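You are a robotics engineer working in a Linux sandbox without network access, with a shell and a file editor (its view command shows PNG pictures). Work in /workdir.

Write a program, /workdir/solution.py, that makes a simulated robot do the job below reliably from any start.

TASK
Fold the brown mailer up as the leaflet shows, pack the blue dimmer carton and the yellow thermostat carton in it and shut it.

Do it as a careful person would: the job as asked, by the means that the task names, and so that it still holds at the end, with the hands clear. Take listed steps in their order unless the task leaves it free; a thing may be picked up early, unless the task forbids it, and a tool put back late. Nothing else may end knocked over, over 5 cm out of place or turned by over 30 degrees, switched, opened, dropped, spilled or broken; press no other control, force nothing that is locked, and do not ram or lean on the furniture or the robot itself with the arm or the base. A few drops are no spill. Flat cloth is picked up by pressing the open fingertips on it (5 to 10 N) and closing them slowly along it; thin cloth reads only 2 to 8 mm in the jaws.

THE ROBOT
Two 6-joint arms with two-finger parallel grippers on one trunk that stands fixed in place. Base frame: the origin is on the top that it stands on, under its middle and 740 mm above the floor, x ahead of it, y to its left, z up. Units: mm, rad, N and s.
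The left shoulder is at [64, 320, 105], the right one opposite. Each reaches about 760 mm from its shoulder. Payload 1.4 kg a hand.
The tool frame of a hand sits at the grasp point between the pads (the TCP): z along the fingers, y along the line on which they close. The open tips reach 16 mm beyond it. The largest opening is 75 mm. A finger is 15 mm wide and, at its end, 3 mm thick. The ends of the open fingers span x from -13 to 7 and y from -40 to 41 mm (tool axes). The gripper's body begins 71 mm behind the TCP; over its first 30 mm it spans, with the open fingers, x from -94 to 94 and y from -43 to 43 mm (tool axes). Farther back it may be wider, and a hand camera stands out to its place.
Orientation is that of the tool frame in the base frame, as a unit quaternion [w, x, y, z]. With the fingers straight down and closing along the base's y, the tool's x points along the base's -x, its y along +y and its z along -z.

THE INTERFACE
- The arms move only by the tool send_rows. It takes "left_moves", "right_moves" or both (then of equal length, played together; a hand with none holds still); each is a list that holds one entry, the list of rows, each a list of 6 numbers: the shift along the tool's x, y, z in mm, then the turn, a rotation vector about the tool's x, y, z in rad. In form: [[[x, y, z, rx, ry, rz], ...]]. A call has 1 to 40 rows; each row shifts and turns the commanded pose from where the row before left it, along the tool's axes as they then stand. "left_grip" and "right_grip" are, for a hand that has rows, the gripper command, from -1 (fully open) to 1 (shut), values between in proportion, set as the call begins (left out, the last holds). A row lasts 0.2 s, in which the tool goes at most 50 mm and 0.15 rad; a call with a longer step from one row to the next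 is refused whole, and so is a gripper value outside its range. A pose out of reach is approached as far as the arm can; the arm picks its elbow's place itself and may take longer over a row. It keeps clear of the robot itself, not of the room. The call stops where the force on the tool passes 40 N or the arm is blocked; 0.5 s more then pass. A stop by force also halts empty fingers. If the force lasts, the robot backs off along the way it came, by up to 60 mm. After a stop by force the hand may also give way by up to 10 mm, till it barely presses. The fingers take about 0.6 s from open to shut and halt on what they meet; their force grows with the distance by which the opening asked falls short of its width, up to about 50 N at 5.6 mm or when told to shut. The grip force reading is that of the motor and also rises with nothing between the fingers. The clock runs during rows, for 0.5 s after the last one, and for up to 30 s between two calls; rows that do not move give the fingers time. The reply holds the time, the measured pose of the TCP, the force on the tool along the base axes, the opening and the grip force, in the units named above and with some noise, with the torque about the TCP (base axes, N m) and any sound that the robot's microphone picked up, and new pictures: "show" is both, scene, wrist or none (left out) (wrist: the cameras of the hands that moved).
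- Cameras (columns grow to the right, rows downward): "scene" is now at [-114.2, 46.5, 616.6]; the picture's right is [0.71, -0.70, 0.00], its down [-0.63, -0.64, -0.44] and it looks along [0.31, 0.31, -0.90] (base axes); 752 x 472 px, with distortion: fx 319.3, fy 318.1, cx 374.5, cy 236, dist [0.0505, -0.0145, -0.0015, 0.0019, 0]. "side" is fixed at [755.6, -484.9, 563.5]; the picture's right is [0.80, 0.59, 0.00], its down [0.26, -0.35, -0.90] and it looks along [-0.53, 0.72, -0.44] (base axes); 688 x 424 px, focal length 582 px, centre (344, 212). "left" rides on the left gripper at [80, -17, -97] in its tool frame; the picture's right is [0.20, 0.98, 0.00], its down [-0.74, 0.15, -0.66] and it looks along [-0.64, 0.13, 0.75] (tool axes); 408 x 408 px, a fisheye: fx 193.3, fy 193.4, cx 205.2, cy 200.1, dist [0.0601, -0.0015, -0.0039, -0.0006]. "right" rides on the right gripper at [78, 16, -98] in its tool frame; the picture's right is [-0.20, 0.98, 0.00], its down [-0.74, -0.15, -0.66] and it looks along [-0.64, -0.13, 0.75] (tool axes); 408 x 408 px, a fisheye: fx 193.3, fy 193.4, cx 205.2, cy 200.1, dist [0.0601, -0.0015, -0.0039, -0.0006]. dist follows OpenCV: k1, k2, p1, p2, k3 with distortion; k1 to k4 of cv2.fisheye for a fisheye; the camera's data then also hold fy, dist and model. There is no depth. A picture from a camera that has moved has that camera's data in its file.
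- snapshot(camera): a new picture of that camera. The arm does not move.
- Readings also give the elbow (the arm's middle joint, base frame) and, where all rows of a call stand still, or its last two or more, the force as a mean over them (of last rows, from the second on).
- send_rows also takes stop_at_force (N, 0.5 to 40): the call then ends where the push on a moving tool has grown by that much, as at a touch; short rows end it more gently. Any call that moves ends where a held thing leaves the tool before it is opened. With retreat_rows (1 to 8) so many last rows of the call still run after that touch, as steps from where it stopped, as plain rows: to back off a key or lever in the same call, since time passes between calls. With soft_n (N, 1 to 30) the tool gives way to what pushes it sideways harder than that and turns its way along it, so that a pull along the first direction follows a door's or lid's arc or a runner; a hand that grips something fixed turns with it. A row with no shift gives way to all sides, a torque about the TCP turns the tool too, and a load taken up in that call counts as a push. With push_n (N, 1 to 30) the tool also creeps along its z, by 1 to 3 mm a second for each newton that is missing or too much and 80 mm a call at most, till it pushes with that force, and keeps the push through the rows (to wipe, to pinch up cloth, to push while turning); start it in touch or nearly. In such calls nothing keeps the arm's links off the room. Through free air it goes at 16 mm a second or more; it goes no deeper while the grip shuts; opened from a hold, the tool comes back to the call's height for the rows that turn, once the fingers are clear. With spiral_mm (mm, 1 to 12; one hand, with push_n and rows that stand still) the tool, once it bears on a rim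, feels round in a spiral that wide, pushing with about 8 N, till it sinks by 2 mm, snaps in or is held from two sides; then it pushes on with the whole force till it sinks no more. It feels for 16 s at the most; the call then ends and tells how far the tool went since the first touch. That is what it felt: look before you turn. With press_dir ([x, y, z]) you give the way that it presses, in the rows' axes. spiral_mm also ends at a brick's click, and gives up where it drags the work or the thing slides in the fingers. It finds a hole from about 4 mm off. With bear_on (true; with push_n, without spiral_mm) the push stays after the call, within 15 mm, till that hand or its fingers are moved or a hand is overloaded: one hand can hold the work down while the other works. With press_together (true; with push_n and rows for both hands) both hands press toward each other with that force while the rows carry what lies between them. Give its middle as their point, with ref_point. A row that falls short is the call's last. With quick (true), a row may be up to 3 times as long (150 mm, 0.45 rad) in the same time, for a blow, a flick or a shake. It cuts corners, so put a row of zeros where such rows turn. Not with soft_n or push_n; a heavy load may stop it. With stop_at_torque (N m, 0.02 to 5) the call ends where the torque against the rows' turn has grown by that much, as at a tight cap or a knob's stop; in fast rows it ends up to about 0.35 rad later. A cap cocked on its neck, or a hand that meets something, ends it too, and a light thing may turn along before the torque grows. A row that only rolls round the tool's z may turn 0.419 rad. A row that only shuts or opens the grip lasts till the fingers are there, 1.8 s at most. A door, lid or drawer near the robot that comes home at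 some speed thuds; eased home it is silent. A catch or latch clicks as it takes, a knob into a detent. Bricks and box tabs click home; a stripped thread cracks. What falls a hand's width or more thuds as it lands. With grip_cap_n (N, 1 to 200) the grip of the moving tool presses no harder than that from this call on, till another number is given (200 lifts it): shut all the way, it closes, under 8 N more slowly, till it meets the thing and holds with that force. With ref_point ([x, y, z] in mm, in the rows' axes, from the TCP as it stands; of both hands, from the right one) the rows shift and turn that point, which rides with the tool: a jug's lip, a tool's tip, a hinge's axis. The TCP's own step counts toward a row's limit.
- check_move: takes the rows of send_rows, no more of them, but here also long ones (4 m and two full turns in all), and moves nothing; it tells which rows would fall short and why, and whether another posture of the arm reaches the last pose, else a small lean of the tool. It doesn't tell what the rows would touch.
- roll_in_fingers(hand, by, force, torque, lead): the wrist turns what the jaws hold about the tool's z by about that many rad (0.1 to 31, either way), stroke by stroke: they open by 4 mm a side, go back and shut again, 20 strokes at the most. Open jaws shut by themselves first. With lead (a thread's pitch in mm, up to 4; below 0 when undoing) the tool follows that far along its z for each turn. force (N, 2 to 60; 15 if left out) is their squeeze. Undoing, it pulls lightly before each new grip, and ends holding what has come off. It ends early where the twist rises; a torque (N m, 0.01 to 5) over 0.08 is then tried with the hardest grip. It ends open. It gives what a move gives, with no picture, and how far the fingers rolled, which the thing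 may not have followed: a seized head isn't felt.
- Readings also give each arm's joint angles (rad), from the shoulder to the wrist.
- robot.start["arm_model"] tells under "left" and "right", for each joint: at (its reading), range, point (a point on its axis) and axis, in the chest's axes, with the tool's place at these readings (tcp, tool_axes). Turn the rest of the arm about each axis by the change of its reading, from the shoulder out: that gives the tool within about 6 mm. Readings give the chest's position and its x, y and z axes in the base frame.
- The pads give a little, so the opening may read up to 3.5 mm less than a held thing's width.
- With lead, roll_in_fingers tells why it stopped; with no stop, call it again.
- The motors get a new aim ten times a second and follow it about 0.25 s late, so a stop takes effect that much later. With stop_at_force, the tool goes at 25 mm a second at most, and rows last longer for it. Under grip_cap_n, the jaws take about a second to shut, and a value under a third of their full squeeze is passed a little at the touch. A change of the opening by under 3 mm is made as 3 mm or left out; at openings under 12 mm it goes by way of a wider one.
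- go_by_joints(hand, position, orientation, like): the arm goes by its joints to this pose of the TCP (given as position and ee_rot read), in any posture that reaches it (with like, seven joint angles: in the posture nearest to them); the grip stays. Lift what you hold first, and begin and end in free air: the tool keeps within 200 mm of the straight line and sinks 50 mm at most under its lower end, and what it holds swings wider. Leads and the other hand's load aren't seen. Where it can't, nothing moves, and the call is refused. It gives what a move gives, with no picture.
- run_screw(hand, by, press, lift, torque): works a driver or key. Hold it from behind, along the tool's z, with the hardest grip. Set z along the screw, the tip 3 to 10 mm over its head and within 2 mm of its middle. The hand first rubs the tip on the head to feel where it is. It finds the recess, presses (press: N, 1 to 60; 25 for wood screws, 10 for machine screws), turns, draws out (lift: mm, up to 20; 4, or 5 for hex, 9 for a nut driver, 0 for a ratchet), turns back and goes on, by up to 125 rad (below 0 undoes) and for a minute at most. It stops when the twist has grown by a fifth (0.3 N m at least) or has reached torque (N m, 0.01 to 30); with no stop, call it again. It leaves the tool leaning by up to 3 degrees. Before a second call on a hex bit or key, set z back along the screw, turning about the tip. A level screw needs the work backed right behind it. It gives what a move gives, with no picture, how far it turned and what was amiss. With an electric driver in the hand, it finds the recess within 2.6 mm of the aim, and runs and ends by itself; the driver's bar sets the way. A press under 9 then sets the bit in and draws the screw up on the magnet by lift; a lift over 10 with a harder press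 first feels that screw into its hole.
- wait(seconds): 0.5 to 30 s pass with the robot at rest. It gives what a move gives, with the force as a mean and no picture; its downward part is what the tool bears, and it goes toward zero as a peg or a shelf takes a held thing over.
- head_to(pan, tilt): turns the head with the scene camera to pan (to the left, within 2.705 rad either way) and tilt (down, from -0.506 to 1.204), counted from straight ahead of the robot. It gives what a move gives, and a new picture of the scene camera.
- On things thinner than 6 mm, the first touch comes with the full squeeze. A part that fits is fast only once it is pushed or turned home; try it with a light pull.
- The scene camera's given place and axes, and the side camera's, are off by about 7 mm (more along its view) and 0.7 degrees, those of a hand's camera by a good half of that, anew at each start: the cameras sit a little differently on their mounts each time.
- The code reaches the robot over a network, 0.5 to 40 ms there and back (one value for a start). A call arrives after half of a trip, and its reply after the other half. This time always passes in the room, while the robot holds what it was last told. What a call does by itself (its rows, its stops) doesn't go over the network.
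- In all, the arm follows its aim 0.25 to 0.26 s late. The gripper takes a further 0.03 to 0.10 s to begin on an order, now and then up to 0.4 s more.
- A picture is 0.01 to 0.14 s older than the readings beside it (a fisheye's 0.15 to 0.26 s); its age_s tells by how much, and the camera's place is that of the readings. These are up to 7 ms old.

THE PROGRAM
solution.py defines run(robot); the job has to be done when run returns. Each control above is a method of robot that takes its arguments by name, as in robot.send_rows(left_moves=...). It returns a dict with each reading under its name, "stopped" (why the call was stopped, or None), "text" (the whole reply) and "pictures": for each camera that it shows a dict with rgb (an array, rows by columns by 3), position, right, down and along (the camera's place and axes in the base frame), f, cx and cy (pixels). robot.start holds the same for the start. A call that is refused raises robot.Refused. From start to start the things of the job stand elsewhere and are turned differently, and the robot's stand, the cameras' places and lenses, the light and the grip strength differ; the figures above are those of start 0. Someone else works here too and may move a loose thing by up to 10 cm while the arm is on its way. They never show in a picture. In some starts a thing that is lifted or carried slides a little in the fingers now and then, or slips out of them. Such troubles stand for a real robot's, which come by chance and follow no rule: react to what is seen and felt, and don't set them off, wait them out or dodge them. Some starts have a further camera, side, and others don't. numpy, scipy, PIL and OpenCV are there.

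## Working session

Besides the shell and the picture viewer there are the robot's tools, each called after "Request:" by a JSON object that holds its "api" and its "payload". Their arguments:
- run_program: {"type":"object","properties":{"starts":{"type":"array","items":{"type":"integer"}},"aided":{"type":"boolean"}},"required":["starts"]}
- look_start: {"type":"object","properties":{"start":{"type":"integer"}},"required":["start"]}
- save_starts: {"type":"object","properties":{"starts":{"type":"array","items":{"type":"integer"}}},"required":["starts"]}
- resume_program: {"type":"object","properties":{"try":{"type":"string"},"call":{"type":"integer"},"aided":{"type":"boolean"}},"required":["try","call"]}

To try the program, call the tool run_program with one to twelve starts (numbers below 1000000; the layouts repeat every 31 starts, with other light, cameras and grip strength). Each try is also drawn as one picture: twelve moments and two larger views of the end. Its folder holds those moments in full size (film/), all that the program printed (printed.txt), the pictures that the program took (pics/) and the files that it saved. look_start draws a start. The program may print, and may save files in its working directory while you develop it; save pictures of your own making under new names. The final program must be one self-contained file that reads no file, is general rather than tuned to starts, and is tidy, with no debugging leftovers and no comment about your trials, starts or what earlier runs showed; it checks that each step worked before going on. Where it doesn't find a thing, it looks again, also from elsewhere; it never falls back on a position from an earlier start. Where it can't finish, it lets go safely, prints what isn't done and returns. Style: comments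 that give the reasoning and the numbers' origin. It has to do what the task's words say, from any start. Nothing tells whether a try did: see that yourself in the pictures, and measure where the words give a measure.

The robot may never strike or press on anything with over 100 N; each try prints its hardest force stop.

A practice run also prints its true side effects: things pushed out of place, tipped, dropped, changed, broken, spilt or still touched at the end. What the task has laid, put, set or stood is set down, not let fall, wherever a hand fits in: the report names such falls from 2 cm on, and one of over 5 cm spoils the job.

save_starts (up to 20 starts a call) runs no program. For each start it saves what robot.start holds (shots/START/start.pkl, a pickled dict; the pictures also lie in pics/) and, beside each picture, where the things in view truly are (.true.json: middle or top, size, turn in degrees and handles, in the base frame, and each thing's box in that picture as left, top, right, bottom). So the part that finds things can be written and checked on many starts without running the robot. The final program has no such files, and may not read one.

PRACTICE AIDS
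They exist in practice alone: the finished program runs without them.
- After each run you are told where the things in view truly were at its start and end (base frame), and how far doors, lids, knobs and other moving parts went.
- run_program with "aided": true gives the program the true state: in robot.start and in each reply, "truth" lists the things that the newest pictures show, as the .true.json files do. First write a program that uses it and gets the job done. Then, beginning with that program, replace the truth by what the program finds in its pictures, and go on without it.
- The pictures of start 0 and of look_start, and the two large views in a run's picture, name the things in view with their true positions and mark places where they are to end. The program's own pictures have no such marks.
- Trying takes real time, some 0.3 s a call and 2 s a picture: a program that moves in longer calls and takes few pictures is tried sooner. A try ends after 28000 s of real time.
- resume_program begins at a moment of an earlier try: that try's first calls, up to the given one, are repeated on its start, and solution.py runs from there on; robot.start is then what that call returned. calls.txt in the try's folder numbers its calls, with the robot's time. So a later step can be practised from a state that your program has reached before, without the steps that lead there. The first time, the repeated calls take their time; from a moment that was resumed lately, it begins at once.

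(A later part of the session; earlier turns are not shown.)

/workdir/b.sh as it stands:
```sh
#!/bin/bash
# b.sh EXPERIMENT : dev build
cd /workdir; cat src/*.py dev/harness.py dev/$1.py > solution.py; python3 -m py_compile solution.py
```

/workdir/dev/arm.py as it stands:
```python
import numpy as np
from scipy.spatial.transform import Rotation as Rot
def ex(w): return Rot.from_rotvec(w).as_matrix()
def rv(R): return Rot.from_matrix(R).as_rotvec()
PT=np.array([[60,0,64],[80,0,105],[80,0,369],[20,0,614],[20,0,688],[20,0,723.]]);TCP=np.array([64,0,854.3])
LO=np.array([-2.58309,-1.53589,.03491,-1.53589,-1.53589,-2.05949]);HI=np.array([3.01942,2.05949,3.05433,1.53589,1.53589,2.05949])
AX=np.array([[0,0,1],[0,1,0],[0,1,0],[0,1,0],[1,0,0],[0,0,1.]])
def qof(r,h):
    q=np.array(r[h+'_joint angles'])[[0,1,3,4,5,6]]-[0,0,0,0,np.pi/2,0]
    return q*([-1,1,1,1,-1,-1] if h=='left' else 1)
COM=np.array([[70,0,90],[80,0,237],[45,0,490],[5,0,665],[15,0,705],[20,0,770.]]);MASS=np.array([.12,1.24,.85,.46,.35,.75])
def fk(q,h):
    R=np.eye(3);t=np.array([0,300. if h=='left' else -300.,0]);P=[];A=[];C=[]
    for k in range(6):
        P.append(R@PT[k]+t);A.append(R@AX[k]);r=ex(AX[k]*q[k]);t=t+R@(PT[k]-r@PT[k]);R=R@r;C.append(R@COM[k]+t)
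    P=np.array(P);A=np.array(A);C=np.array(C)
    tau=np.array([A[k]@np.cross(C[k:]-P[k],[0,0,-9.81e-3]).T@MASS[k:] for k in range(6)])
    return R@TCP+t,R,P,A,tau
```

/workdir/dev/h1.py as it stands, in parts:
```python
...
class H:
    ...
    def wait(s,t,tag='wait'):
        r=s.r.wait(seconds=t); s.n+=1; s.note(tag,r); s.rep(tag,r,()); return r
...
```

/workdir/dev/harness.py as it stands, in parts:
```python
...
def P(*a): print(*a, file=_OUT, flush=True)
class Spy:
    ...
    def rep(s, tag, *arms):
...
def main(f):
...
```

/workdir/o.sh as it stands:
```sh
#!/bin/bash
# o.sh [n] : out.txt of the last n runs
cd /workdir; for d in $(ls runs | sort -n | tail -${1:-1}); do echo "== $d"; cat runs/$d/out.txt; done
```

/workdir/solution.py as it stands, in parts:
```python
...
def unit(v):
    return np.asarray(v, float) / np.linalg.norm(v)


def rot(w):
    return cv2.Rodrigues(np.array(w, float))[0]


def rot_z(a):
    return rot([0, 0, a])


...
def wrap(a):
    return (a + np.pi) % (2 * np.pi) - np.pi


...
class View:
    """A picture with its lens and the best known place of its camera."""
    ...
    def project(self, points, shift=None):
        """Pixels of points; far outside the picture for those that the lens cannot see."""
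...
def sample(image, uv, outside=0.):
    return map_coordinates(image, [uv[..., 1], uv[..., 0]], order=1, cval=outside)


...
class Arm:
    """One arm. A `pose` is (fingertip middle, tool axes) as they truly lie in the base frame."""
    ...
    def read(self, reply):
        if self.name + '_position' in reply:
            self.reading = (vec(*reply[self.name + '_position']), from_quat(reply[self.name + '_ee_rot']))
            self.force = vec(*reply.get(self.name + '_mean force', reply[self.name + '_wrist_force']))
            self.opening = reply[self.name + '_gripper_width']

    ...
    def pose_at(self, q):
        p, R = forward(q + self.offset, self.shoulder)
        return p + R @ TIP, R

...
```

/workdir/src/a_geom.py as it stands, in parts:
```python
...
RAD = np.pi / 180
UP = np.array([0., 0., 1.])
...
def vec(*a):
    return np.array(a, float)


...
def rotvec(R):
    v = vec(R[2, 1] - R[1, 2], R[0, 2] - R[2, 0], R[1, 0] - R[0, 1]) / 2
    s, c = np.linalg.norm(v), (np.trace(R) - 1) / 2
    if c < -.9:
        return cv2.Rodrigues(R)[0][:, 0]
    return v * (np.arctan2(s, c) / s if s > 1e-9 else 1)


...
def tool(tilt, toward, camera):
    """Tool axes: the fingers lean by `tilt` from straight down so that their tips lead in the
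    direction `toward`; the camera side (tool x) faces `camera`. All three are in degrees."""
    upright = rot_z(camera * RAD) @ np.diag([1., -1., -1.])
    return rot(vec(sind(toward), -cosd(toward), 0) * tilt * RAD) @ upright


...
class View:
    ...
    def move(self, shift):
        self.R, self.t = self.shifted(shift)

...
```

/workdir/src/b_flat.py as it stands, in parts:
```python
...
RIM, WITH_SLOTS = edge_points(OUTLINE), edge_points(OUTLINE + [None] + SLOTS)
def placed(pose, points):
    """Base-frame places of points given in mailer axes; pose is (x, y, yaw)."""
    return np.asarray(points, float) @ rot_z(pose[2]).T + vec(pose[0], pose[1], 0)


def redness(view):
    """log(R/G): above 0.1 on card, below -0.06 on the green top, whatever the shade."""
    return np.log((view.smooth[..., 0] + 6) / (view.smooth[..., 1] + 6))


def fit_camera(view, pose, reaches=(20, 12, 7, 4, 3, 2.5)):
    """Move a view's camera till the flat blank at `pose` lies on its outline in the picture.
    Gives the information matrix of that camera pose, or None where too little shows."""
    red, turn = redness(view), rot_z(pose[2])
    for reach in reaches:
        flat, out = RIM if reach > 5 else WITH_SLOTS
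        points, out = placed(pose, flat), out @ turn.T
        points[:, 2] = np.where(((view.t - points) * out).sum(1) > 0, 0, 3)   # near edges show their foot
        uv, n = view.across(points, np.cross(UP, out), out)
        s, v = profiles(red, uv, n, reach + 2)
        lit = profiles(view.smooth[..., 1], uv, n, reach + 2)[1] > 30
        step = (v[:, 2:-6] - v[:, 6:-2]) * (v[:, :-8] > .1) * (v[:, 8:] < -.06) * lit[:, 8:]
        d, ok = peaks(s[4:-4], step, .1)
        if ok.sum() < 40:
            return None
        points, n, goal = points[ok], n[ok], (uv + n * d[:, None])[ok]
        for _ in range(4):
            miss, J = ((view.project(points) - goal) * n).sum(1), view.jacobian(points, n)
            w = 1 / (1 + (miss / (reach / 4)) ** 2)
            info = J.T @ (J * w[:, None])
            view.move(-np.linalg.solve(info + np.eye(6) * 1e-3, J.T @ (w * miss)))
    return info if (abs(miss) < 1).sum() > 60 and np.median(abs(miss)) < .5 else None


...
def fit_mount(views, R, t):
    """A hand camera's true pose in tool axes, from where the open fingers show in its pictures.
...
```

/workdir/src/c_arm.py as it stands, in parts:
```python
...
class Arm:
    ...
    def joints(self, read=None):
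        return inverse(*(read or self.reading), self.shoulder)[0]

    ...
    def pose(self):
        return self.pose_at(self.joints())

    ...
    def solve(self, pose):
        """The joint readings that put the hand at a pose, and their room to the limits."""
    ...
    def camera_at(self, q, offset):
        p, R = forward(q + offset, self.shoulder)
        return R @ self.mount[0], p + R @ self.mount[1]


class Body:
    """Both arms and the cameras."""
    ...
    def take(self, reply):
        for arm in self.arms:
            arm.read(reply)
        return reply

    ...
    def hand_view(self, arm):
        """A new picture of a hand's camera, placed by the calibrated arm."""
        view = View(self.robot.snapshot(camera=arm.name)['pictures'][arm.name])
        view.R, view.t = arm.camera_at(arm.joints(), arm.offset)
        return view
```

```bash
cd /workdir && ./o.sh && python3 dev/sheet.py L scene 1 99 330
```

```text
== 014_start20
2 over: l [39.  11.7 61.1] e[0.4 1.3 1.1] F[ 1.2 -1.4  1.4] w0 r [-165.5  -44.5   55.4] e[-1.3 -0.5 -4.6] F[ 1.2 -0.7  0.4] w0 | M[279.0, 241.0] 75.0 t0 
  !! call 4 : stopped in row 8 (left hand): the force on the tool changed by as much as was asked; the commanded pose now lies on the row's line, as far along as the tool got
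4 touch: l [39.3 10.9  4.8] e[0. 0. 0.] F[-0.4  0.1  0.4] w0 | M[279.0, 241.0] 75.0 t0 
  !! call 5 : stopped in row 2 (right hand): the force on the tool changed by as much as was asked; the commanded pose now lies on the row's line, as far along as the tool got
5 touch: r [-164.9  -44.6   26.8] e[0. 0. 0.] F[ 1.2 -0.5 -0.1] w0 | M[279.0, 241.0] 75.0 t0 
6 drag: l [-88.8  -3.1   5.7] e[8.2 3.9 2.9] F[4.2 3.9 2.5] w0 r [-293.5  -76.3   25.2] e[ 2.1 -1.   0.4] F[ 3.7 -1.9 -0.1] w0 | M[274.0, 175.0] 71.0 t0 
7 turn: l [-117.6   17.8    7.3] e[ 2.5 -5.9  4.5] F[ 2.2 -0.1  1.7] w0 r [-193.4 -171.8   25. ] e[-1.6  1.8  0.2] F[-3.1  1.5 -0.6] w0 | M[247.0, 149.0] 65.0 t0 
8 turn: l [-113.3  -57.8    5.7] e[-1.7  6.4  2.9] F[ 1.5  5.1 -0.3] w0 r [-291.7   45.3   25. ] e[-0.2  1.3  0.2] F[-0.1 -2.3  1.3] w0 | M[288.0, 174.0] 76.0 t0 
9 up: l [-115.   -60.3   51.5] e[-3.4  3.8 -1.3] F[ 0.4  1.6 -1. ] w0 r [-292.3   45.3   71.5] e[-0.7  1.3 -3.3] F[ 0.5 -1.1 -5.2] w0 | M[288.0, 174.0] 76.0 t0 
  !! call 12 : stopped in row 9 (left hand): the force on the tool changed by as much as was asked; the commanded pose now lies on the row's line, as far along as the tool got
12 touch: l [1.3 1.4 5.2] e[0. 0. 0.] F[ 0.2 -0.8  0.4] w0 | M[288.0, 174.0] 76.0 t0 
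13 drag1: l [-151.2   46.6    7.7] e[6.9 0.2 4.5] F[5.8 3.2 1.6] w0 | M[263.0, 116.0] 72.0 t0 
14 drag1: l [-157.7   59.2    8.4] e[-5.7 -9.   5.1] F[-2.9 -3.8  2.5] w0 | M[246.0, 109.0] 65.0 t0 
calls 15 t 40.4 cpu 0
5
```

View /workdir/tmp/s.png

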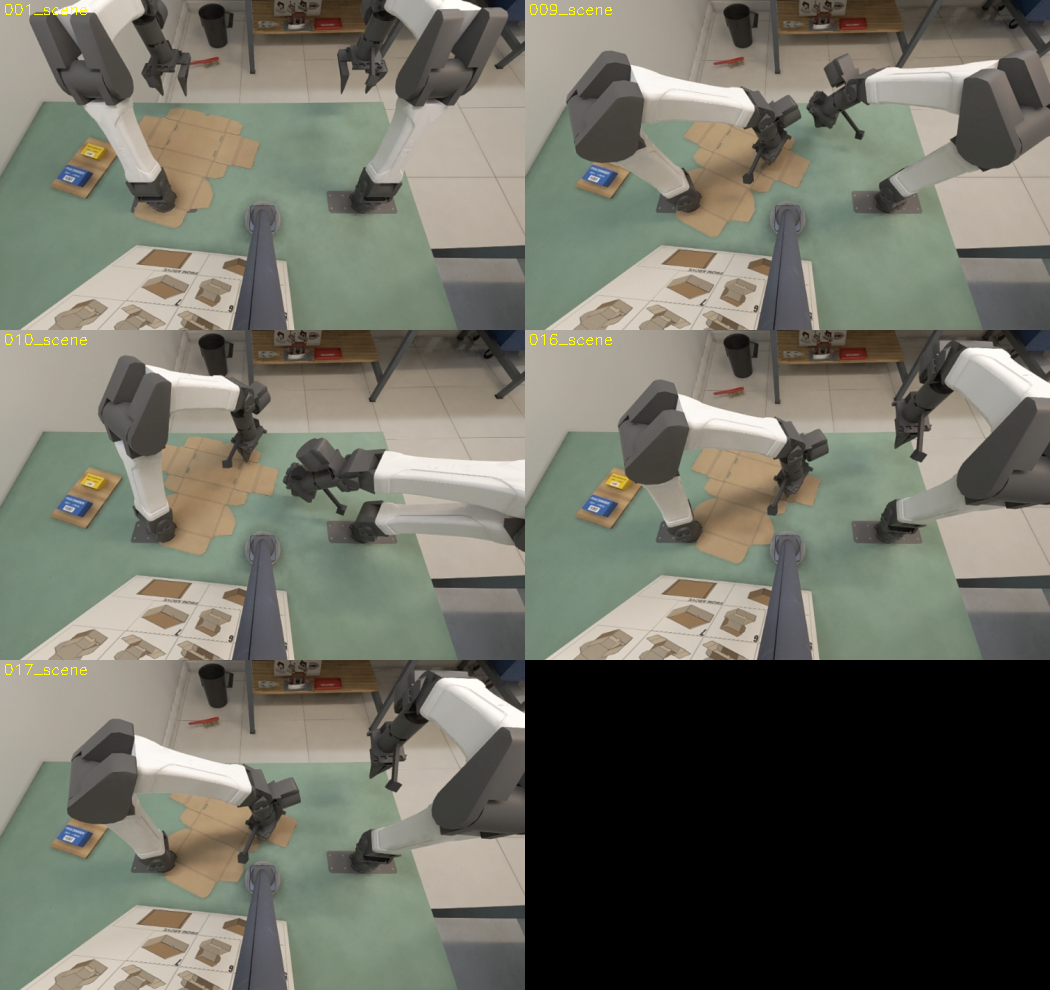

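```bash
cd /workdir && cat > dev/x2.py <<'E'
def ex(r):
    b=r.body=Body(r); L,R=b.arms
    b.take(r.head_to(pan=0.,tilt=1.15))
    m=r.pose(); mid=vec(m[0],m[1],0)
    park={a:(vec(230,-a.side*400,110),tool(10,-a.side*30,180)) for a in b.arms}
    b.move(park,swing=True,grip={L:75,R:75})
    rng=np.random.default_rng(1)
    for arm in b.arms:
        k=0; looks=[]; views=[]
        while k<20:
            p=vec(rng.uniform(180,340),m[1]*.6+rng.uniform(-130,130),rng.uniform(45,110))
            az=np.arctan2(*(p-arm.shoulder)[1::-1])/RAD
            T=tool(rng.uniform(0,40),az+rng.uniform(-100,100),180+arm.side*rng.uniform(-20,90))
            q,room=arm.solve((p,T))
            if room<.12 or (p-T[:,2]*100+T[:,0]*90)[2]<p[2]+25 or np.hypot(*(p-T[:,2]*170)[:2])<190 or np.hypot(*(p-T[:,2]*100+T[:,0]*90)[:2])<90: continue
            k+=1; r.tag='cal'
            b.move({arm:(p,T)},swing=True,rest=2)
            v=b.hand_view(arm); views.append(v); looks.append(arm.joints())
        r.tag=''
        arm.mount=fit_mount(views,*arm.mount)
        data=[]
        for v,q in zip(views,looks):
            v.R,v.t=arm.camera_at(q,arm.offset); info=fit_camera(v,m,(30,20,12,7,4,3,2.5))
            if info is not None: data.append((q,v.R,v.t))
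        def res(x):
            out=[x/3/RAD]
            for q,Rc,t in data:
                A,a=arm.camera_at(q,x); out+=[(a-t)/2,rotvec(A@Rc.T)/RAD/.5]
            return np.concatenate(out)
        arm.offset=least_squares(res,np.zeros(6),loss='soft_l1').x
        P(arm.name,len(data),arm.offset/RAD,arm.mount[1]-arm.given_mount[1])
        b.move({arm:park[arm]},swing=True)
    arm=L if m[1]>0 else R
    for depth,spot,w in ((5,(0,0),0),(10,(0,0),0),(18,(0,0),0),(10,(arm.side*-120,0),0),(10,(0,0),75)):
        p=placed(r.pose(),[*spot,3]); T=tool(0,0,180)
        b.move({arm:(p+25*UP,T)},swing=True,grip={arm:w}); b.move({arm:(p-depth*UP,T)},step=5,rest=2); r.rep(f'press {depth} {spot} {w}',arm)
        for d in (vec(0,-60*np.sign(m[1]),0),vec(0,0,0)):
            b.move({arm:(p+d-depth*UP,T)},step=10,rest=2); r.rep('drag',arm)
        if w: b.move({arm:(p-depth*UP,tool(0,0,180+30))},rest=2); r.rep('twist',arm)
        b.move({arm:(p+25*UP,T)})
run=main(ex)
E
./b.sh x2; N=3 python3 tmp/dry.py 8;N=3 python3 tmp/dry.py 3
```

```text
109 twist: l [ 0.  0. -7.] e[ 0.  0. -0.] F[0.3 0.3 0.6] w75 | M[219.0, 135.0] 94.0 t0 
calls 110 t 0.0 cpu 1

109 twist: r [-0.  0. -7.] e[-0.  0. -0.] F[ 0.7 -0.3 -0.5] w75 | M[200.0, -86.0] 121.0 t0 
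calls 110 t 0.0 cpu 0
```

Request:
{"api": "run_program", "payload": {"starts": [8,3], "aided": true}}

```text
start 8: the program ran to its end; ended at 179 s after 110 calls; force stops 0; side effects: none; picture: runs/015_start8/film.png
truly, at the start (base frame, mm): brown mailer middle [219.0, 135.0, 2.0], turned 94.0 degrees; blue dimmer carton middle [252.0, 468.0, 19.0], turned 48.0 degrees; brown mailer inside top [215.0, 135.0, 3.0], turned 94.0 degrees; yellow thermostat carton middle [185.0, 528.0, 17.0], turned 48.0 degrees; order board middle [220.0, 497.0, 4.0], turned 48.0 degrees; brown mailer left inner wall middle [233.0, -59.0, 2.0], turned to 0.0 degrees (shut 90.0, open 0.0); brown mailer left wall top middle [230.0, -25.0, 2.0], turned to 0.0 degrees (shut 90.0, open 0.0); brown mailer left front ear middle [316.0, 25.0, 2.0], turned to -0.0 degrees (shut 90.0, open 0.0); brown mailer left outer wall middle [228.0, 10.0, 2.0], turned to -0.0 degrees (shut 90.0, open 0.0); brown mailer right inner wall middle [205.0, 328.0, 2.0], turned to 0.0 degrees (shut 90.0, open 0.0); brown mailer right wall top middle [207.0, 294.0, 2.0], turned to 0.0 degrees (shut 90.0, open 0.0); brown mailer left back ear middle [138.0, 12.0, 2.0], turned to 0.0 degrees (shut 90.0, open 0.0); brown mailer right back ear middle [122.0, 244.0, 2.0], turned to 0.0 degrees (shut 90.0, open 0.0); brown mailer right outer wall middle [210.0, 259.0, 2.0], turned to -0.0 degrees (shut 90.0, open 0.0)
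truly, at the end (base frame, mm): brown mailer middle [209.0, 61.0, 2.0], turned 91.0 degrees; blue dimmer carton middle [252.0, 468.0, 19.0], turned 48.0 degrees; brown mailer inside top [205.0, 61.0, 3.0], turned 91.0 degrees; yellow thermostat carton middle [185.0, 528.0, 17.0], turned 48.0 degrees; brown mailer front wall middle [299.0, 62.0, 2.0], turned to 0.1 degrees (shut 90.0, open 0.0); brown mailer back wall middle [118.0, 60.0, 2.0], turned to -0.0 degrees (shut 90.0, open 0.0); brown mailer right outer wall middle [208.0, 186.0, 2.0], turned to 0.0 degrees (shut 90.0, open 0.0); brown mailer right front ear middle [297.0, 178.0, 2.0], turned to 0.2 degrees (shut 90.0, open 0.0); brown mailer left outer wall middle [210.0, -64.0, 2.0], turned to 0.0 degrees (shut 90.0, open 0.0); brown mailer right back ear middle [118.0, 176.0, 2.0], turned to 0.1 degrees (shut 90.0, open 0.0); brown mailer right wall top middle [207.0, 221.0, 2.0], turned to 0.1 degrees (shut 90.0, open 0.0); brown mailer left front ear middle [299.0, -54.0, 2.0], turned to 0.0 degrees (shut 90.0, open 0.0); brown mailer left back ear middle [121.0, -56.0, 2.0], turned to 0.0 degrees (shut 90.0, open 0.0); brown mailer left wall top middle [210.0, -99.0, 2.0], turned to 0.0 degrees (shut 90.0, open 0.0); brown mailer right inner wall middle [207.0, 255.0, 2.0], turned to 0.0 degrees (shut 90.0, open 0.0); brown mailer lid middle [29.0, 59.0, 2.0], turned to -0.0 degrees (shut 90.0, open 0.0)
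truly, parts that move: brown mailer left inner wall turns from 90 (shut) to 0 (open) degrees: 0 at the start, 0 to 0 on the way, 0 at the end; brown mailer left wall top turns from 90 (shut) to 0 (open) degrees: 0 at the start, 0 to 0 on the way, 0 at the end; brown mailer left front ear turns from 90 (shut) to 0 (open) degrees: -0 at the start, -0 to -0 on the way, 0 at the end; brown mailer left outer wall turns from 90 (shut) to 0 (open) degrees: -0 at the start, -0 to 0.1 on the way, 0 at the end; brown mailer right inner wall turns from 90 (shut) to 0 (open) degrees: 0 at the start, 0 to 0 on the way, 0 at the end; brown mailer right wall top turns from 90 (shut) to 0 (open) degrees: 0 at the start, 0 to 0.1 on the way, 0.1 at the end; brown mailer left back ear turns from 90 (shut) to 0 (open) degrees: 0 at the start, 0 to 0 on the way, 0 at the end; brown mailer right back ear turns from 90 (shut) to 0 (open) degrees: 0 at the start, 0 to 0.1 on the way, 0.1 at the end

start 3: the program ran to its end; ended at 175 s after 110 calls; force stops 0; side effects: none; picture: runs/015_start3/film.png
truly, at the start (base frame, mm): brown mailer middle [200.0, -86.0, 2.0], turned 121.0 degrees; blue dimmer carton middle [177.0, 238.0, 19.0], turned -86.0 degrees; brown mailer inside top [197.0, -88.0, 3.0], turned 121.0 degrees; yellow thermostat carton middle [267.0, 244.0, 17.0], turned -86.0 degrees; brown mailer left inner wall middle [300.0, -253.0, 2.0], turned to 0.0 degrees (shut 90.0, open 0.0); brown mailer left wall top middle [282.0, -223.0, 2.0], turned to 0.0 degrees (shut 90.0, open 0.0); brown mailer left front ear middle [336.0, -140.0, 2.0], turned to -0.0 degrees (shut 90.0, open 0.0); brown mailer left outer wall middle [264.0, -194.0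, 2.0], turned to -0.0 degrees (shut 90.0, open 0.0); order board middle [220.0, 241.0, 4.0], turned -86.0 degrees; brown mailer left back ear middle [183.0, -232.0, 2.0], turned to 0.0 degrees (shut 90.0, open 0.0); brown mailer front wall middle [278.0, -40.0, 2.0], turned to 0.0 degrees (shut 90.0, open 0.0); brown mailer right front ear middle [218.0, 59.0, 2.0], turned to -0.0 degrees (shut 90.0, open 0.0); brown mailer left lid wing middle [99.0, -269.0, 2.0], turned to 0.0 degrees (shut 90.0, open 0.0); brown mailer back wall middle [122.0, -132.0, 2.0], turned to -0.0 degrees (shut 90.0, open 0.0); brown mailer right inner wall middle [101.0, 81.0, 2.0], turned to 0.0 degrees (shut 90.0, open 0.0); brown mailer right wall top middle [119.0, 51.0, 2.0], turned to 0.0 degrees (shut 90.0, open 0.0)
truly, at the end (base frame, mm): brown mailer middle [198.0, -33.0, 2.0], turned 126.0 degrees; blue dimmer carton middle [177.0, 238.0, 19.0], turned -86.0 degrees; brown mailer inside top [195.0, -35.0, 3.0], turned 126.0 degrees; yellow thermostat carton middle [267.0, 244.0, 17.0], turned -86.0 degrees; brown mailer back wall middle [124.0, -86.0, 2.0], turned to -0.0 degrees (shut 90.0, open 0.0); brown mailer front wall middle [271.0, 20.0, 2.0], turned to 0.1 degrees (shut 90.0, open 0.0); brown mailer right outer wall middle [125.0, 69.0, 2.0], turned to 0.0 degrees (shut 90.0, open 0.0); brown mailer left outer wall middle [271.0, -134.0, 2.0], turned to 0.0 degrees (shut 90.0, open 0.0); brown mailer right back ear middle [58.0, 10.0, 2.0], turned to 0.1 degrees (shut 90.0, open 0.0); brown mailer left back ear middle [194.0, -179.0, 2.0], turned to 0.1 degrees (shut 90.0, open 0.0); brown mailer right front ear middle [203.0, 114.0, 2.0], turned to 0.0 degrees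 (shut 90.0, open 0.0); brown mailer left front ear middle [338.0, -75.0, 2.0], turned to 0.0 degrees (shut 90.0, open 0.0); brown mailer right wall top middle [105.0, 97.0, 2.0], turned to 0.0 degrees (shut 90.0, open 0.0); brown mailer left wall top middle [291.0, -162.0, 2.0], turned to 0.1 degrees (shut 90.0, open 0.0); brown mailer lid middle [52.0, -137.0, 2.0], turned to 0.0 degrees (shut 90.0, open 0.0); brown mailer right inner wall middle [85.0, 125.0, 2.0], turned to 0.0 degrees (shut 90.0, open 0.0)
truly, parts that move: brown mailer left inner wall turns from 90 (shut) to 0 (open) degrees: 0 at the start, 0 to 0 on the way, 0 at the end; brown mailer left wall top turns from 90 (shut) to 0 (open) degrees: 0 at the start, 0 to 0.1 on the way, 0.1 at the end; brown mailer left front ear turns from 90 (shut) to 0 (open) degrees: -0 at the start, -0 to -0 on the way, 0 at the end; brown mailer left outer wall turns from 90 (shut) to 0 (open) degrees: -0 at the start, -0 to 0.2 on the way, 0 at the end; brown mailer left back ear turns from 90 (shut) to 0 (open) degrees: 0 at the start, 0 to 0.1 on the way, 0.1 at the end; brown mailer front wall turns from 90 (shut) to 0 (open) degrees: 0 at the start, 0 to 0.1 on the way, 0.1 at the end; brown mailer right front ear turns from 90 (shut) to 0 (open) degrees: -0 at the start, -0 to -0 on the way, 0 at the end; brown mailer left lid wing turns from 90 (shut) to 0 (open) degrees: 0 at the start, 0 to 0.1 on the way, 0.1 at the end
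```

```bash
cd /workdir && ./o.sh 2
```

```text
== 015_start3
left 20 [-2.9 -1.7  2.9 -4.5 -2.9  0.1] [ 4.2  2.2 -2.4]
right 20 [-0.5  2.4 -1.6  2.4  1.6 -2.1] [-1.2  1.1 -0.3]
86 press 5 (0, 0) 0: r [0.9 0.7 3.1] e[0.9 0.7 5.1] F[-1.3  2.5  4.7] w0 | M[200.0, -86.0] 121.0 t0 
87 drag: r [ 23.6 -12.5   2. ] e[-5.2  7.4  4. ] F[-3.3  3.8  1.7] w0 | M[199.0, -61.0] 123.0 t0 
88 drag: r [ 3.9 -4.2  3. ] e[10.4 -6.9  5. ] F[ 2.6 -3.   2.4] w0 | M[199.0, -79.0] 121.0 t0 
91 press 10 (0, 0) 0: r [ 3.3 -0.1  2.5] e[ 3.3 -0.1  9.5] F[ 0.  -2.1  8.8] w0 | M[199.0, -79.0] 121.0 t0 
92 drag: r [13.7 -5.3  1.7] e[-11.5  14.6   8.7] F[-4.8  4.6  4.3] w0 | M[196.0, -51.0] 123.0 t0 
93 drag: r [ 3.8 -3.8  2.8] e[ 17.9 -11.4   9.8] F[ 4.2 -4.6  4.9] w0 | M[198.0, -63.0] 122.0 t0 
96 press 18 (0, 0) 0: r [2.8 0.1 1.8] e[ 2.8  0.1 16.8] F[ 0.1 -1.  13.8] w0 | M[198.0, -65.0] 122.0 t0 
97 drag: r [ 9.9 -2.9  0.9] e[-22.   21.4  15.9] F[-7.4  5.2  9.4] w0 | M[195.0, -45.0] 123.0 t0 
98 drag: r [ 5.4 -2.6  1.9] e[ 23.8 -11.   16.9] F[ 4.  -2.   9.1] w0 | M[195.0, -45.0] 123.0 t0 
101 press 10 (-120, 0) 0: r [-118.3   -0.8    1.1] e[ 1.7 -0.8  8.1] F[ 0.3 -0.7  7.4] w0 | M[195.0, -48.0] 123.0 t0 
102 drag: r [-110.5   -4.1    0.5] e[-7.7 11.2  7.5] F[-2.6  4.5  3.9] w0 | M[185.0, -17.0] 128.0 t0 
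103 drag: r [-121.2   -1.6    0.9] e[ 11.9 -11.3   7.9] F[ 2.1 -4.6  4.9] w0 | M[192.0, -34.0] 125.0 t0 
106 press 10 (0, 0) 75: r [ 2.2 -0.   2.5] e[ 2.2 -0.   9.5] F[ 0.9 -2.   7.6] w75 | M[193.0, -35.0] 125.0 t0 
107 drag: r [ 20.6 -13.2   2. ] e[-2.8  5.6  9. ] F[-4.1  4.7  2.6] w75 | M[192.0, -5.0] 127.0 t0 
108 drag: r [ 7.9 -7.4  5. ] e[ 16.  -13.3  12. ] F[ 3.5 -3.8  5.1] w74 | M[193.0, -25.0] 126.0 t0 
109 twist: r [10.6  8.8  3.1] e[10.1  3.  10.1] F[1.6 0.4 5.3] w74 | M[198.0, -32.0] 126.0 t0 
calls 110 t 175.0 cpu 2
== 015_start8
left 20 [-3.3 -3.8  4.4 -6.4 -1.8 -4.4] [-5.3  7.6  7.4]
right 20 [-0.5  0.4  0.5  0.3 -0.7 -4.6] [-6.2  0.9  4.2]
86 press 5 (0, 0) 0: l [ 1.  -0.8 -0.1] e[ 1.  -0.8  1.9] F[-0.6  0.9  3.3] w0 | M[219.0, 135.0] 94.0 t0 
87 drag: l [-19.2   1.8   3.1] e[11.8  2.7  5.1] F[5.4 1.8 3.6] w0 | M[217.0, 106.0] 92.0 t0 
88 drag: l [ 5.5 -4.4 -0. ] e[-6.4 -1.8  2. ] F[-4.1 -2.8  1.4] w0 | M[217.0, 123.0] 93.0 t0 
91 press 10 (0, 0) 0: l [-1.   0.1  0.1] e[-1.   0.1  7.1] F[-1.3 -1.6  6.9] w0 | M[217.0, 123.0] 93.0 t0 
92 drag: l [-11.    2.9   3.4] e[21.1  4.8 10.4] F[ 5.8 -0.   7.3] w0 | M[214.0, 95.0] 92.0 t0 
93 drag: l [-3.3 -1.8 -0.1] e[-17.3  -2.1   6.9] F[-4.1 -1.2  4.3] w0 | M[218.0, 109.0] 93.0 t0 
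96 press 18 (0, 0) 0: l [-0.8  0.2  0.8] e[-0.8  0.2 15.8] F[-0.7 -2.1 13.6] w0 | M[217.0, 110.0] 93.0 t0 
97 drag: l [-3.3  2.6  4. ] e[35.8  5.2 19. ] F[ 7.2 -1.8 13.6] w0 | M[213.0, 89.0] 92.0 t0 
98 drag: l [-0.6 -1.3  0.5] e[-21.5   3.4  15.5] F[-5.9 -0.3  9.5] w0 | M[213.0, 89.0] 92.0 t0 
101 press 10 (120, 0) 0: l [120.   -0.7  -3.2] e[-0.  -0.7  3.8] F[-0.5 -0.5  4.2] w0 | M[214.0, 91.0] 92.0 t0 
102 drag: l [115.5   1.6  -1. ] e[15.5  4.7  6. ] F[5.6 1.8 6.3] w0 | M[205.0, 51.0] 89.0 t0 
103 drag: l [124.5  -1.9  -3.3] e[-9.5 -1.8  3.7] F[-3.5 -2.4  3.3] w0 | M[212.0, 77.0] 91.0 t0 
106 press 10 (0, 0) 75: l [-0.6 -0.3  3.2] e[-0.6 -0.3 10.2] F[-1.8 -1.8  8.5] w74 | M[212.0, 77.0] 91.0 t0 
107 drag: l [-13.6   1.3   5.8] e[10.4  1.7 12.8] F[6.4 1.8 7.1] w74 | M[212.0, 41.0] 89.0 t0 
108 drag: l [-3.8 -3.7  6.5] e[-25.8  -5.7  13.5] F[-6.  -2.2  6.8] w74 | M[214.0, 55.0] 90.0 t0 
109 twist: l [  3.6 -18.    4.4] e[-16.4 -17.   11.4] F[-2.5 -3.5  5.8] w74 | M[211.0, 57.0] 90.0 t0 
calls 110 t 178.5 cpu 2
```

```bash
cd /workdir && cat > tmp/cal2.py <<'E'
import sys,pickle,os;sys.path.insert(0,'/workdir');sys.path.insert(0,'/workdir/dev');os.chdir('/workdir/tmp')
from solution import *
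import arm as A
np.set_printoptions(precision=2,suppress=True,linewidth=200)
ALL=[]
for run_ in('015_start8','015_start3'):
    L=pickle.load(open(f'../runs/{run_}/log.pkl','rb'))
    m=[t for t in L[0]['reply']['truth'] if t['name']=='brown mailer'][0];m=vec(*m['centre'][:2],m['yaw']*RAD)
    for h in('left','right'):
        a=Arm(h,L[0]['reply']);_,a.offset,a.mount=L[-1]['cmd'][h];qp=a.joints();D=[]
        for e in L[1:]:
            r=e['reply']
            if e['name']=='send_rows':
                qp=a.joints();a.read(r);q=a.joints();qc=a.joints(e['cmd'][h][0])
            if e['name']=='snapshot' and h in r['pictures']:
                v=View(r['pictures'][h]);v.R,v.t=a.camera_at(q,a.offset);info=fit_camera(v,m)
                if info is not None:D.append(dict(q=q,qc=qc,d=q-qp,tau=A.fk(q,h)[4],R=v.R,t=v.t,info=info))
        ALL.append((run_,h,a,D,m))
pickle.dump(ALL,open('cal.pkl','wb'))
for run_,h,a,D,m in ALL:
    lag=np.array([d['qc']-d['q'] for d in D])/RAD;mv=np.array([d['d'] for d in D])/RAD
    s='';
    for j in range(6):
        k=abs(mv[:,j])>3;X=np.c_[np.ones(k.sum()),np.sign(mv[k,j])];c=np.linalg.lstsq(X,lag[k,j],rcond=None)[0];s+=f' J{j+1} {c[0]:+.2f}{c[1]:+.2f}s({np.std(lag[k,j]-X@c):.2f})'
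    print(run_[4:],h,'lag',s)
for run_,h,a,D,m in ALL:
    def res(x,mode,raw=False):
        out=[];Rw=[]
        for d in D:
            dq=x[:6]+x[6:12]*d['tau']*(mode&1>0)+x[12:18]*np.clip(d['d']/RAD,-1,1)*(mode&2>0)+x[18:24]*np.tanh(d['tau']/.1)*(mode&4>0)
            Rc,t=a.camera_at(d['q'],dq*RAD);Z=rot_z(x[26]/200);c=vec(m[0],m[1],0);Rc=Z@Rc@rot(x[27:30]*RAD);t=Z@(t-c)+c+vec(x[24],x[25],0)+Rc@x[30:33]
            e=np.r_[t-d['t'],rotvec(Rc@d['R'].T)*200];W=np.linalg.cholesky(np.linalg.inv(np.linalg.inv(d['info'])*.5+np.eye(6)*.3)).T
            out.append(W@e);tip=a.pose_at(d['q'])[0];Rw.append(np.r_[e[:3]+np.cross(e[3:]/200,tip-t),e[3:]/200/RAD])
        if raw:return np.array(Rw)
        return np.r_[np.concatenate(out),x[:6]/3,x[6:12]/.5,x[12:24]/1,x[24:27]/1,x[27:30]/.3,x[30:33]/.7]
    print(run_[4:],h,len(D))
    for mode in(0,1,2,4,7):
        o=least_squares(res,np.zeros(33),args=(mode,));x=o.x
        print('  ',mode,round(o.cost),'rms',res(x,mode,True).std(0),*(['off',x[:6],'cam',x[27:]] if mode==0 else []),*(['flex',x[7:11]] if mode&1 else []),*(['dir',x[12:18]] if mode&2 else []),*(['gsign',x[21:23]] if mode&4 else []))
E
python3 tmp/cal2.py
```

```text
start8 left lag  J1 +0.01+0.09s(0.14) J2 +0.20+0.25s(0.19) J3 -0.26+0.22s(0.27) J4 +0.09+0.23s(0.26) J5 +0.04+0.23s(0.19) J6 -0.02+0.21s(0.21)
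start8 right lag  J1 -0.16+0.12s(0.08) J2 +0.17+0.33s(0.12) J3 -0.39+0.20s(0.22) J4 +0.20+0.23s(0.15) J5 -0.01+0.25s(0.11) J6 -0.02+0.15s(0.15)
start3 left lag  J1 +0.08+0.24s(0.13) J2 -0.14+0.22s(0.34) J3 +0.19+0.13s(0.45) J4 -0.18+0.18s(0.24) J5 -0.01+0.27s(0.18) J6 +0.09+0.27s(0.22)
start3 right lag  J1 -0.11+0.10s(0.19) J2 +0.14+0.26s(0.20) J3 -0.16+0.21s(0.32) J4 +0.02+0.36s(0.28) J5 -0.06+0.25s(0.17) J6 -0.02+0.18s(0.20)
start8 left 20
   0 332 rms [1.04 0.77 1.39 0.41 0.41 0.25] off [-2.41  0.28  0.24 -5.9  -0.21 -1.55] cam [-0.68  0.19  0.6  -0.67 -0.49 -2.18]
   1 259 rms [0.99 1.03 1.18 0.31 0.49 0.25] flex [0.19 0.02 0.27 0.84]
   2 311 rms [0.85 0.69 1.48 0.4  0.39 0.22] dir [-0.12  0.05 -0.06 -0.03 -0.06 -0.08]
   4 327 rms [1.02 0.77 1.39 0.41 0.39 0.26] gsign [0.22 0.14]
   7 248 rms [0.87 0.95 1.18 0.31 0.47 0.23] flex [0.18 0.03 0.18 0.07] dir [-0.09 -0.02 -0.04  0.   -0.01 -0.09] gsign [0.17 0.23]
start8 right 20
   0 102 rms [1.09 0.97 0.85 0.34 0.17 0.15] off [-0.69  0.18  0.66  0.65 -0.57 -4.43] cam [-0.11  0.39  0.16  0.19 -1.22 -0.17]
   1 73 rms [1.02 0.8  0.74 0.21 0.15 0.15] flex [0.03 0.33 0.33 0.39]
   2 66 rms [0.81 0.79 0.84 0.29 0.17 0.09] dir [-0.17  0.02  0.05 -0.1  -0.06 -0.12]
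   4 90 rms [1.01 0.91 0.84 0.32 0.15 0.15] gsign [0.61 0.09]
   7 43 rms [0.63 0.65 0.75 0.21 0.15 0.1 ] flex [ 0.02  0.33  0.15 -0.24] dir [-0.16  0.    0.01 -0.03  0.04 -0.1 ] gsign [0.26 0.28]
start3 left 20
   0 210 rms [1.   0.83 1.7  0.34 0.4  0.21] off [-2.33  0.38  0.47 -3.99 -1.92  2.33] cam [ 0.02 -0.06  0.54 -0.97  0.15 -1.4 ]
   1 144 rms [0.99 0.79 1.26 0.2  0.38 0.21] flex [ 0.18  0.54 -0.1   0.58]
   2 183 rms [0.73 0.56 1.58 0.32 0.41 0.22] dir [-0.13  0.11  0.02 -0.   -0.1  -0.04]
   4 205 rms [0.93 0.83 1.71 0.34 0.37 0.19] gsign [0.14 0.16]
   7 130 rms [0.71 0.56 1.2  0.22 0.37 0.22] flex [ 0.16  0.56 -0.18 -0.18] dir [-0.1   0.05  0.02 -0.01 -0.03 -0.05] gsign [0.11 0.22]
start3 right 20
   0 240 rms [1.24 1.92 1.24 1.06 0.84 0.29] off [-0.8   0.47  0.53  2.25  1.64 -1.26] cam [-0.18  0.16 -0.2   0.51 -0.51 -1.43]
   1 197 rms [1.23 1.81 1.1  1.01 0.81 0.28] flex [ 0.04  0.71 -0.03 -0.84]
   2 206 rms [1.11 1.85 1.23 1.06 0.87 0.22] dir [-0.14 -0.02  0.09 -0.06  0.1  -0.06]
   4 211 rms [1.37 1.87 1.24 1.02 0.8  0.28] gsign [ 0.42 -0.23]
   7 174 rms [1.19 1.86 1.11 1.02 0.8  0.21] flex [ 0.    0.75 -0.53 -0.22] dir [-0.15  0.02  0.03 -0.01  0.03 -0.11] gsign [ 0.35 -0.13]
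```

```bash
cd /workdir && python3 - <<'E'
s=open('src/b_flat.py').read()
s=s.replace('''def fit_camera(view, pose, reaches=(20, 12, 7, 4, 3, 2.5)):''','''def cardness(view):
    """+1 on card, -1 on the green top, 0 on whatever else may hide either."""
    red, (r, g, b) = redness(view), np.moveaxis(view.smooth + 6, 2, 0)
    return ((red > .1) & (red < .5) & (g > b * 1.05) & (g > 35)) * 1. - ((red < -.06) & (g > b) & (g > 35))


def outline_probes(depth):
    """Points (mailer axes) `depth` inside and outside the blank's outline, and +1 or -1 for each."""
    points, out = RIM[0][::2], RIM[1][::2]
    return np.vstack([points - out * depth, points + out * depth]), np.repeat([1., -1.], len(points))


def aim_camera(view, pose):
    """Turn a hand's camera, which may be read 10 degrees wrong, to where the blank's outline matches best."""
    card, (points, signs) = cv2.GaussianBlur(cardness(view), (0, 0), 2), outline_probes(7)
    points, span = placed(pose, points), np.arange(-12, 13, 1.5)
    turns = [np.r_[0, 0, 0, view.R @ vec(a, b, c) * RAD * 200] for a in span for b in span for c in (-6, -3, 0, 3, 6)]
    view.move(max(turns, key=lambda turn: sample(card, view.project(points, turn)) @ signs))


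def fit_camera(view, pose, reaches=(12, 7, 4, 3, 2.5)):''')
open('src/b_flat.py','w').write(s)
E
cat > src/d_cal.py <<'E'

# ------------------------------------------------------------------ calibration on the flat blank

class Survey:
    """Finds the arms' joint offsets and the head camera's true place from pictures of the flat
    blank: it is a large, flat target of known shape that every camera can see."""

    def __init__(self, body):
        self.body, self.poses, self.looks = body, [], []
        self.head_shift = np.zeros(6)

    def add(self, view, arm=None, q=None):
        """Enter a picture of the blank at its newest place. Tells whether the outline was found."""
        given = (view.R, view.t) if arm is None else None
        if arm is None:
            view.move(self.head_shift)
        pose = self.poses[-1]
        info = fit_camera(view, pose)
        if info is None:
            return False
        # Edges are found to some 0.7 px; the joints' play lets a hand's camera wander by 1.2 mm more.
        spread = np.linalg.inv(info + np.eye(6) * 1e-4) * .5 + np.eye(6) * (1.5 if arm else .1)
        back = rot_z(-pose[2])
        self.looks.append((arm, q, given, len(self.poses) - 1, back @ view.R, back @ (view.t - placed(pose, [0, 0, 0])),
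                           np.linalg.cholesky(np.linalg.inv(spread)).T))
        return True

    def solve(self):
        arms = self.body.arms

        def misfit(x):
            poses = x[18:].reshape(-1, 3)
            # The wrist's joints are read up to some 3 degrees wrong, the others less; the head camera 7 mm.
            out = [x[:12] / np.tile([2, 1, 1, 3, 3, 3], 2) / RAD, x[12:18] / [7, 7, 7, 2.5, 2.5, 2.5],
                   ((poses - self.poses) / [50, 50, .2]).ravel()]
            for arm, q, given, k, R, t, weight in self.looks:
                if arm:
                    A, a = arm.camera_at(q, x[6 * arms.index(arm):][:6])
                else:
                    A, a = rot(x[15:18] / 200) @ given[0], given[1] + x[12:15]
                out.append(weight @ np.r_[a - placed(poses[k], t), rotvec(A @ (rot_z(poses[k, 2]) @ R).T) * 200])
            return np.concatenate(out)

        x = np.r_[arms[0].offset, arms[1].offset, self.head_shift, np.ravel(self.poses)]
        x = least_squares(misfit, x, loss='soft_l1', f_scale=2, x_scale='jac', max_nfev=15).x
        arms[0].offset, arms[1].offset, self.head_shift = x[:6], x[6:12], x[12:18]
        self.poses = list(x[18:].reshape(-1, 3))

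    def survey(self, arm, poses):
        """Picture the blank from several poses of one hand, whose fingers are open."""
        views = []
        for pose in poses:
            self.body.move({arm: pose}, swing=True, rest=2, grip={arm: 75})
            views.append((self.body.hand_view(arm), arm.joints()))
        if arm.mount is arm.given_mount:
            arm.mount = fit_mount([view for view, _ in views], *arm.mount)
        found = 0
        for view, q in views:
            view.R, view.t = arm.camera_at(q, arm.offset)
            if sum(look[0] is arm for look in self.looks) < 2:
                aim_camera(view, self.poses[-1])
            if self.add(view, arm, q):
                found += 1
                self.solve()
        return found

E
cat > dev/common.py <<'E'
def parks(b): return {a:(vec(230,-a.side*400,110),tool(10,-a.side*30,180)) for a in b.arms}
def survey_poses(arm,pose,count):
    mid=placed(pose,[0,30,0]); out=[]
    for dx,dy,z,tilt,turn,cam in [(50,0,100,10,0,0),(20,70,70,30,-50,40),(80,-50,80,25,70,70),(60,60,100,15,60,-10),(0,-40,60,35,-20,20),(90,10,60,20,-80,80)][:count]:
        p=vec(np.clip(mid[0],200,260)+dx,arm.side*np.clip(arm.side*mid[1]+dy,-260,80),z)
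        az=np.arctan2(*(p-arm.shoulder)[1::-1])/RAD
        for extra in range(0,60,10):
            T=tool(tilt+extra/2,az+arm.side*turn*(1-extra/60),180+arm.side*cam*(1-extra/60))
            if arm.solve((p,T))[1]>.1: out.append((p,T)); break
    return out
def drag(r,b,m,goal):
    G=vec(0,35,0); turn=wrap(goal[2]-m[2]); g0,g1=placed(m,G),placed(goal,G)
    paths={}
    for a in b.arms:
        d=rot_z(-turn/2)@vec(0,-a.side*115,0)
        pts=[g0+(g1-g0)*u+rot_z(turn*u)@d for u in np.linspace(0,1.12,8)]
        pts.append(pts[-1]+unit(pts[-1]-pts[-2])*15)
        def T(p):
            v=p-a.shoulder; return tool(np.clip((np.hypot(*v[:2])-250)/5,8,45),np.arctan2(v[1],v[0])/RAD,180+a.side*35)
        paths[a]=[(p*[1,1,0]-7*UP,T(p)) for p in pts]
    b.move({a:(p[0][0]+70*UP,p[0][1]) for a,p in paths.items()},swing=True,grip={a:0 for a in b.arms})
    b.move({a:(p[0][0]+22*UP,p[0][1]) for a,p in paths.items()},rest=0)
    b.move({a:p[0] for a,p in paths.items()},step=5)
    b.move({a:p[1:] for a,p in paths.items()},step=20); r.rep('drag',*b.arms)
    b.move({a:(a.pose()[0]+50*UP,p[-1][1]) for a,p in paths.items()})
def prepare(r,goal):
    b=r.body=Body(r); L,R=b.arms
    b.move(parks(b),swing=True,grip={L:75,R:75})
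    S=Survey(b); S.poses.append(r.pose())
    def scene(): return View(b.take(r.head_to(pan=0.,tilt=1.15))['pictures']['scene'])
    def rp(): P(L.offset/RAD,R.offset/RAD,S.head_shift,(S.poses[-1]-r.pose())*[1,1,1/RAD])
    P('scene',S.add(scene()))
    for a in b.arms:
        P(a.name,S.survey(a,survey_poses(a,S.poses[-1],3))); b.move({a:parks(b)[a]},swing=True); rp()
    for k in range(7):
        m=r.pose(); G=vec(0,35,0); turn=wrap(goal[2]-m[2]); d=placed(goal,G)-placed(m,G)
        if abs(turn)<4*RAD and np.linalg.norm(d)<15: break
        sub=vec(0,0,m[2]+np.clip(turn,-70*RAD,70*RAD)); sub[:2]=(placed(m,G)+d*min(1,150/np.linalg.norm(d))-placed(sub,G))[:2]
        drag(r,b,m,sub)
    b.move(parks(b),swing=True,grip={L:75,R:75})
    v=scene(); S.poses.append(r.pose()); P('scene',S.add(v))
    for a in b.arms:
        P(a.name,S.survey(a,survey_poses(a,S.poses[-1],6))); b.move({a:parks(b)[a]},swing=True); rp()
    return b,S
def dump(r,b,S=None):
    st=dict(n=r.n,M=r.M,arms=[(a.offset,a.mount,a.command) for a in b.arms],head=S.head_shift if S else getattr(b,'head_shift',None))
    pickle.dump(st,open(f'state{r.n}.pkl','wb')); P('STATE',r.n)
def restore(r):
    st=pickle.loads(STATE); s=dict(r.start); s['pictures']={h:dict(rgb=np.zeros((9,9,3),np.uint8),dist=[0]*5,f=1,cx=0,cy=0,right=[1,0,0],down=[0,1,0],along=[0,0,1],position=[0,0,0]) for h in('left','right')}
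    r.start=s; b=r.body=Body(r); r.n=st['n']; r.M=st['M']; b.head_shift=st['head']
    for a,(o,m,c) in zip(b.arms,st['arms']): a.offset,a.mount,a.command=o,m,c
    return b
E
cat > b.sh <<'E'
#!/bin/bash
# b.sh EXPERIMENT [state.pkl] : dev build
cd /workdir; cat src/*.py dev/harness.py dev/common.py > solution.py
[ -n "$2" ] && python3 -c "print('STATE='+repr(open('$2','rb').read()))" >> solution.py
cat dev/$1.py >> solution.py; python3 -m py_compile solution.py
E
cat > dev/x3.py <<'E'
def ex(r):
    b,S=prepare(r,vec(230,0,-90*RAD))
    b.take(r.wait(seconds=.5)); dump(r,b,S)
run=main(ex)
E
./b.sh x3; N=12 python3 tmp/dry.py 8
```

```text
35 drag: l [-74.9  34.   -7. ] e[-0. -0. -0.] F[0.3 0.3 0.6] w0 r [-242.3 -129.7   -7. ] e[-0.  0. -0.] F[-0.2 -0.2  0.2] w0 | M[219.0, 135.0] 94.0 t0 
40 drag: l [-74.9  34.   -7. ] e[-0. -0. -0.] F[0.3 0.3 0.6] w0 r [-242.3 -129.7   -7. ] e[-0.  0.  0.] F[-0.2 -0.2  0.2] w0 | M[219.0, 135.0] 94.0 t0 
45 drag: l [-74.9  34.   -7. ] e[-0. -0. -0.] F[0.3 0.3 0.6] w0 r [-242.3 -129.7   -7. ] e[-0.  0.  0.] F[-0.2 -0.2  0.2] w0 | M[219.0, 135.0] 94.0 t0 
50 drag: l [-74.9  34.   -7. ] e[-0. -0. -0.] F[0.3 0.3 0.6] w0 r [-242.3 -129.7   -7. ] e[-0.  0.  0.] F[-0.2 -0.2  0.2] w0 | M[219.0, 135.0] 94.0 t0 
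scene True
left 0
[0. 0. 0. 0. 0. 0.] [0. 0. 0. 0. 0. 0.] [0. 0. 0. 0. 0. 0.] [0. 0. 0.]
right 0
[0. 0. 0. 0. 0. 0.] [0. 0. 0. 0. 0. 0.] [0. 0. 0. 0. 0. 0.] [0. 0. 0.]
STATE 80
calls 80 t 0.0 cpu 2
```

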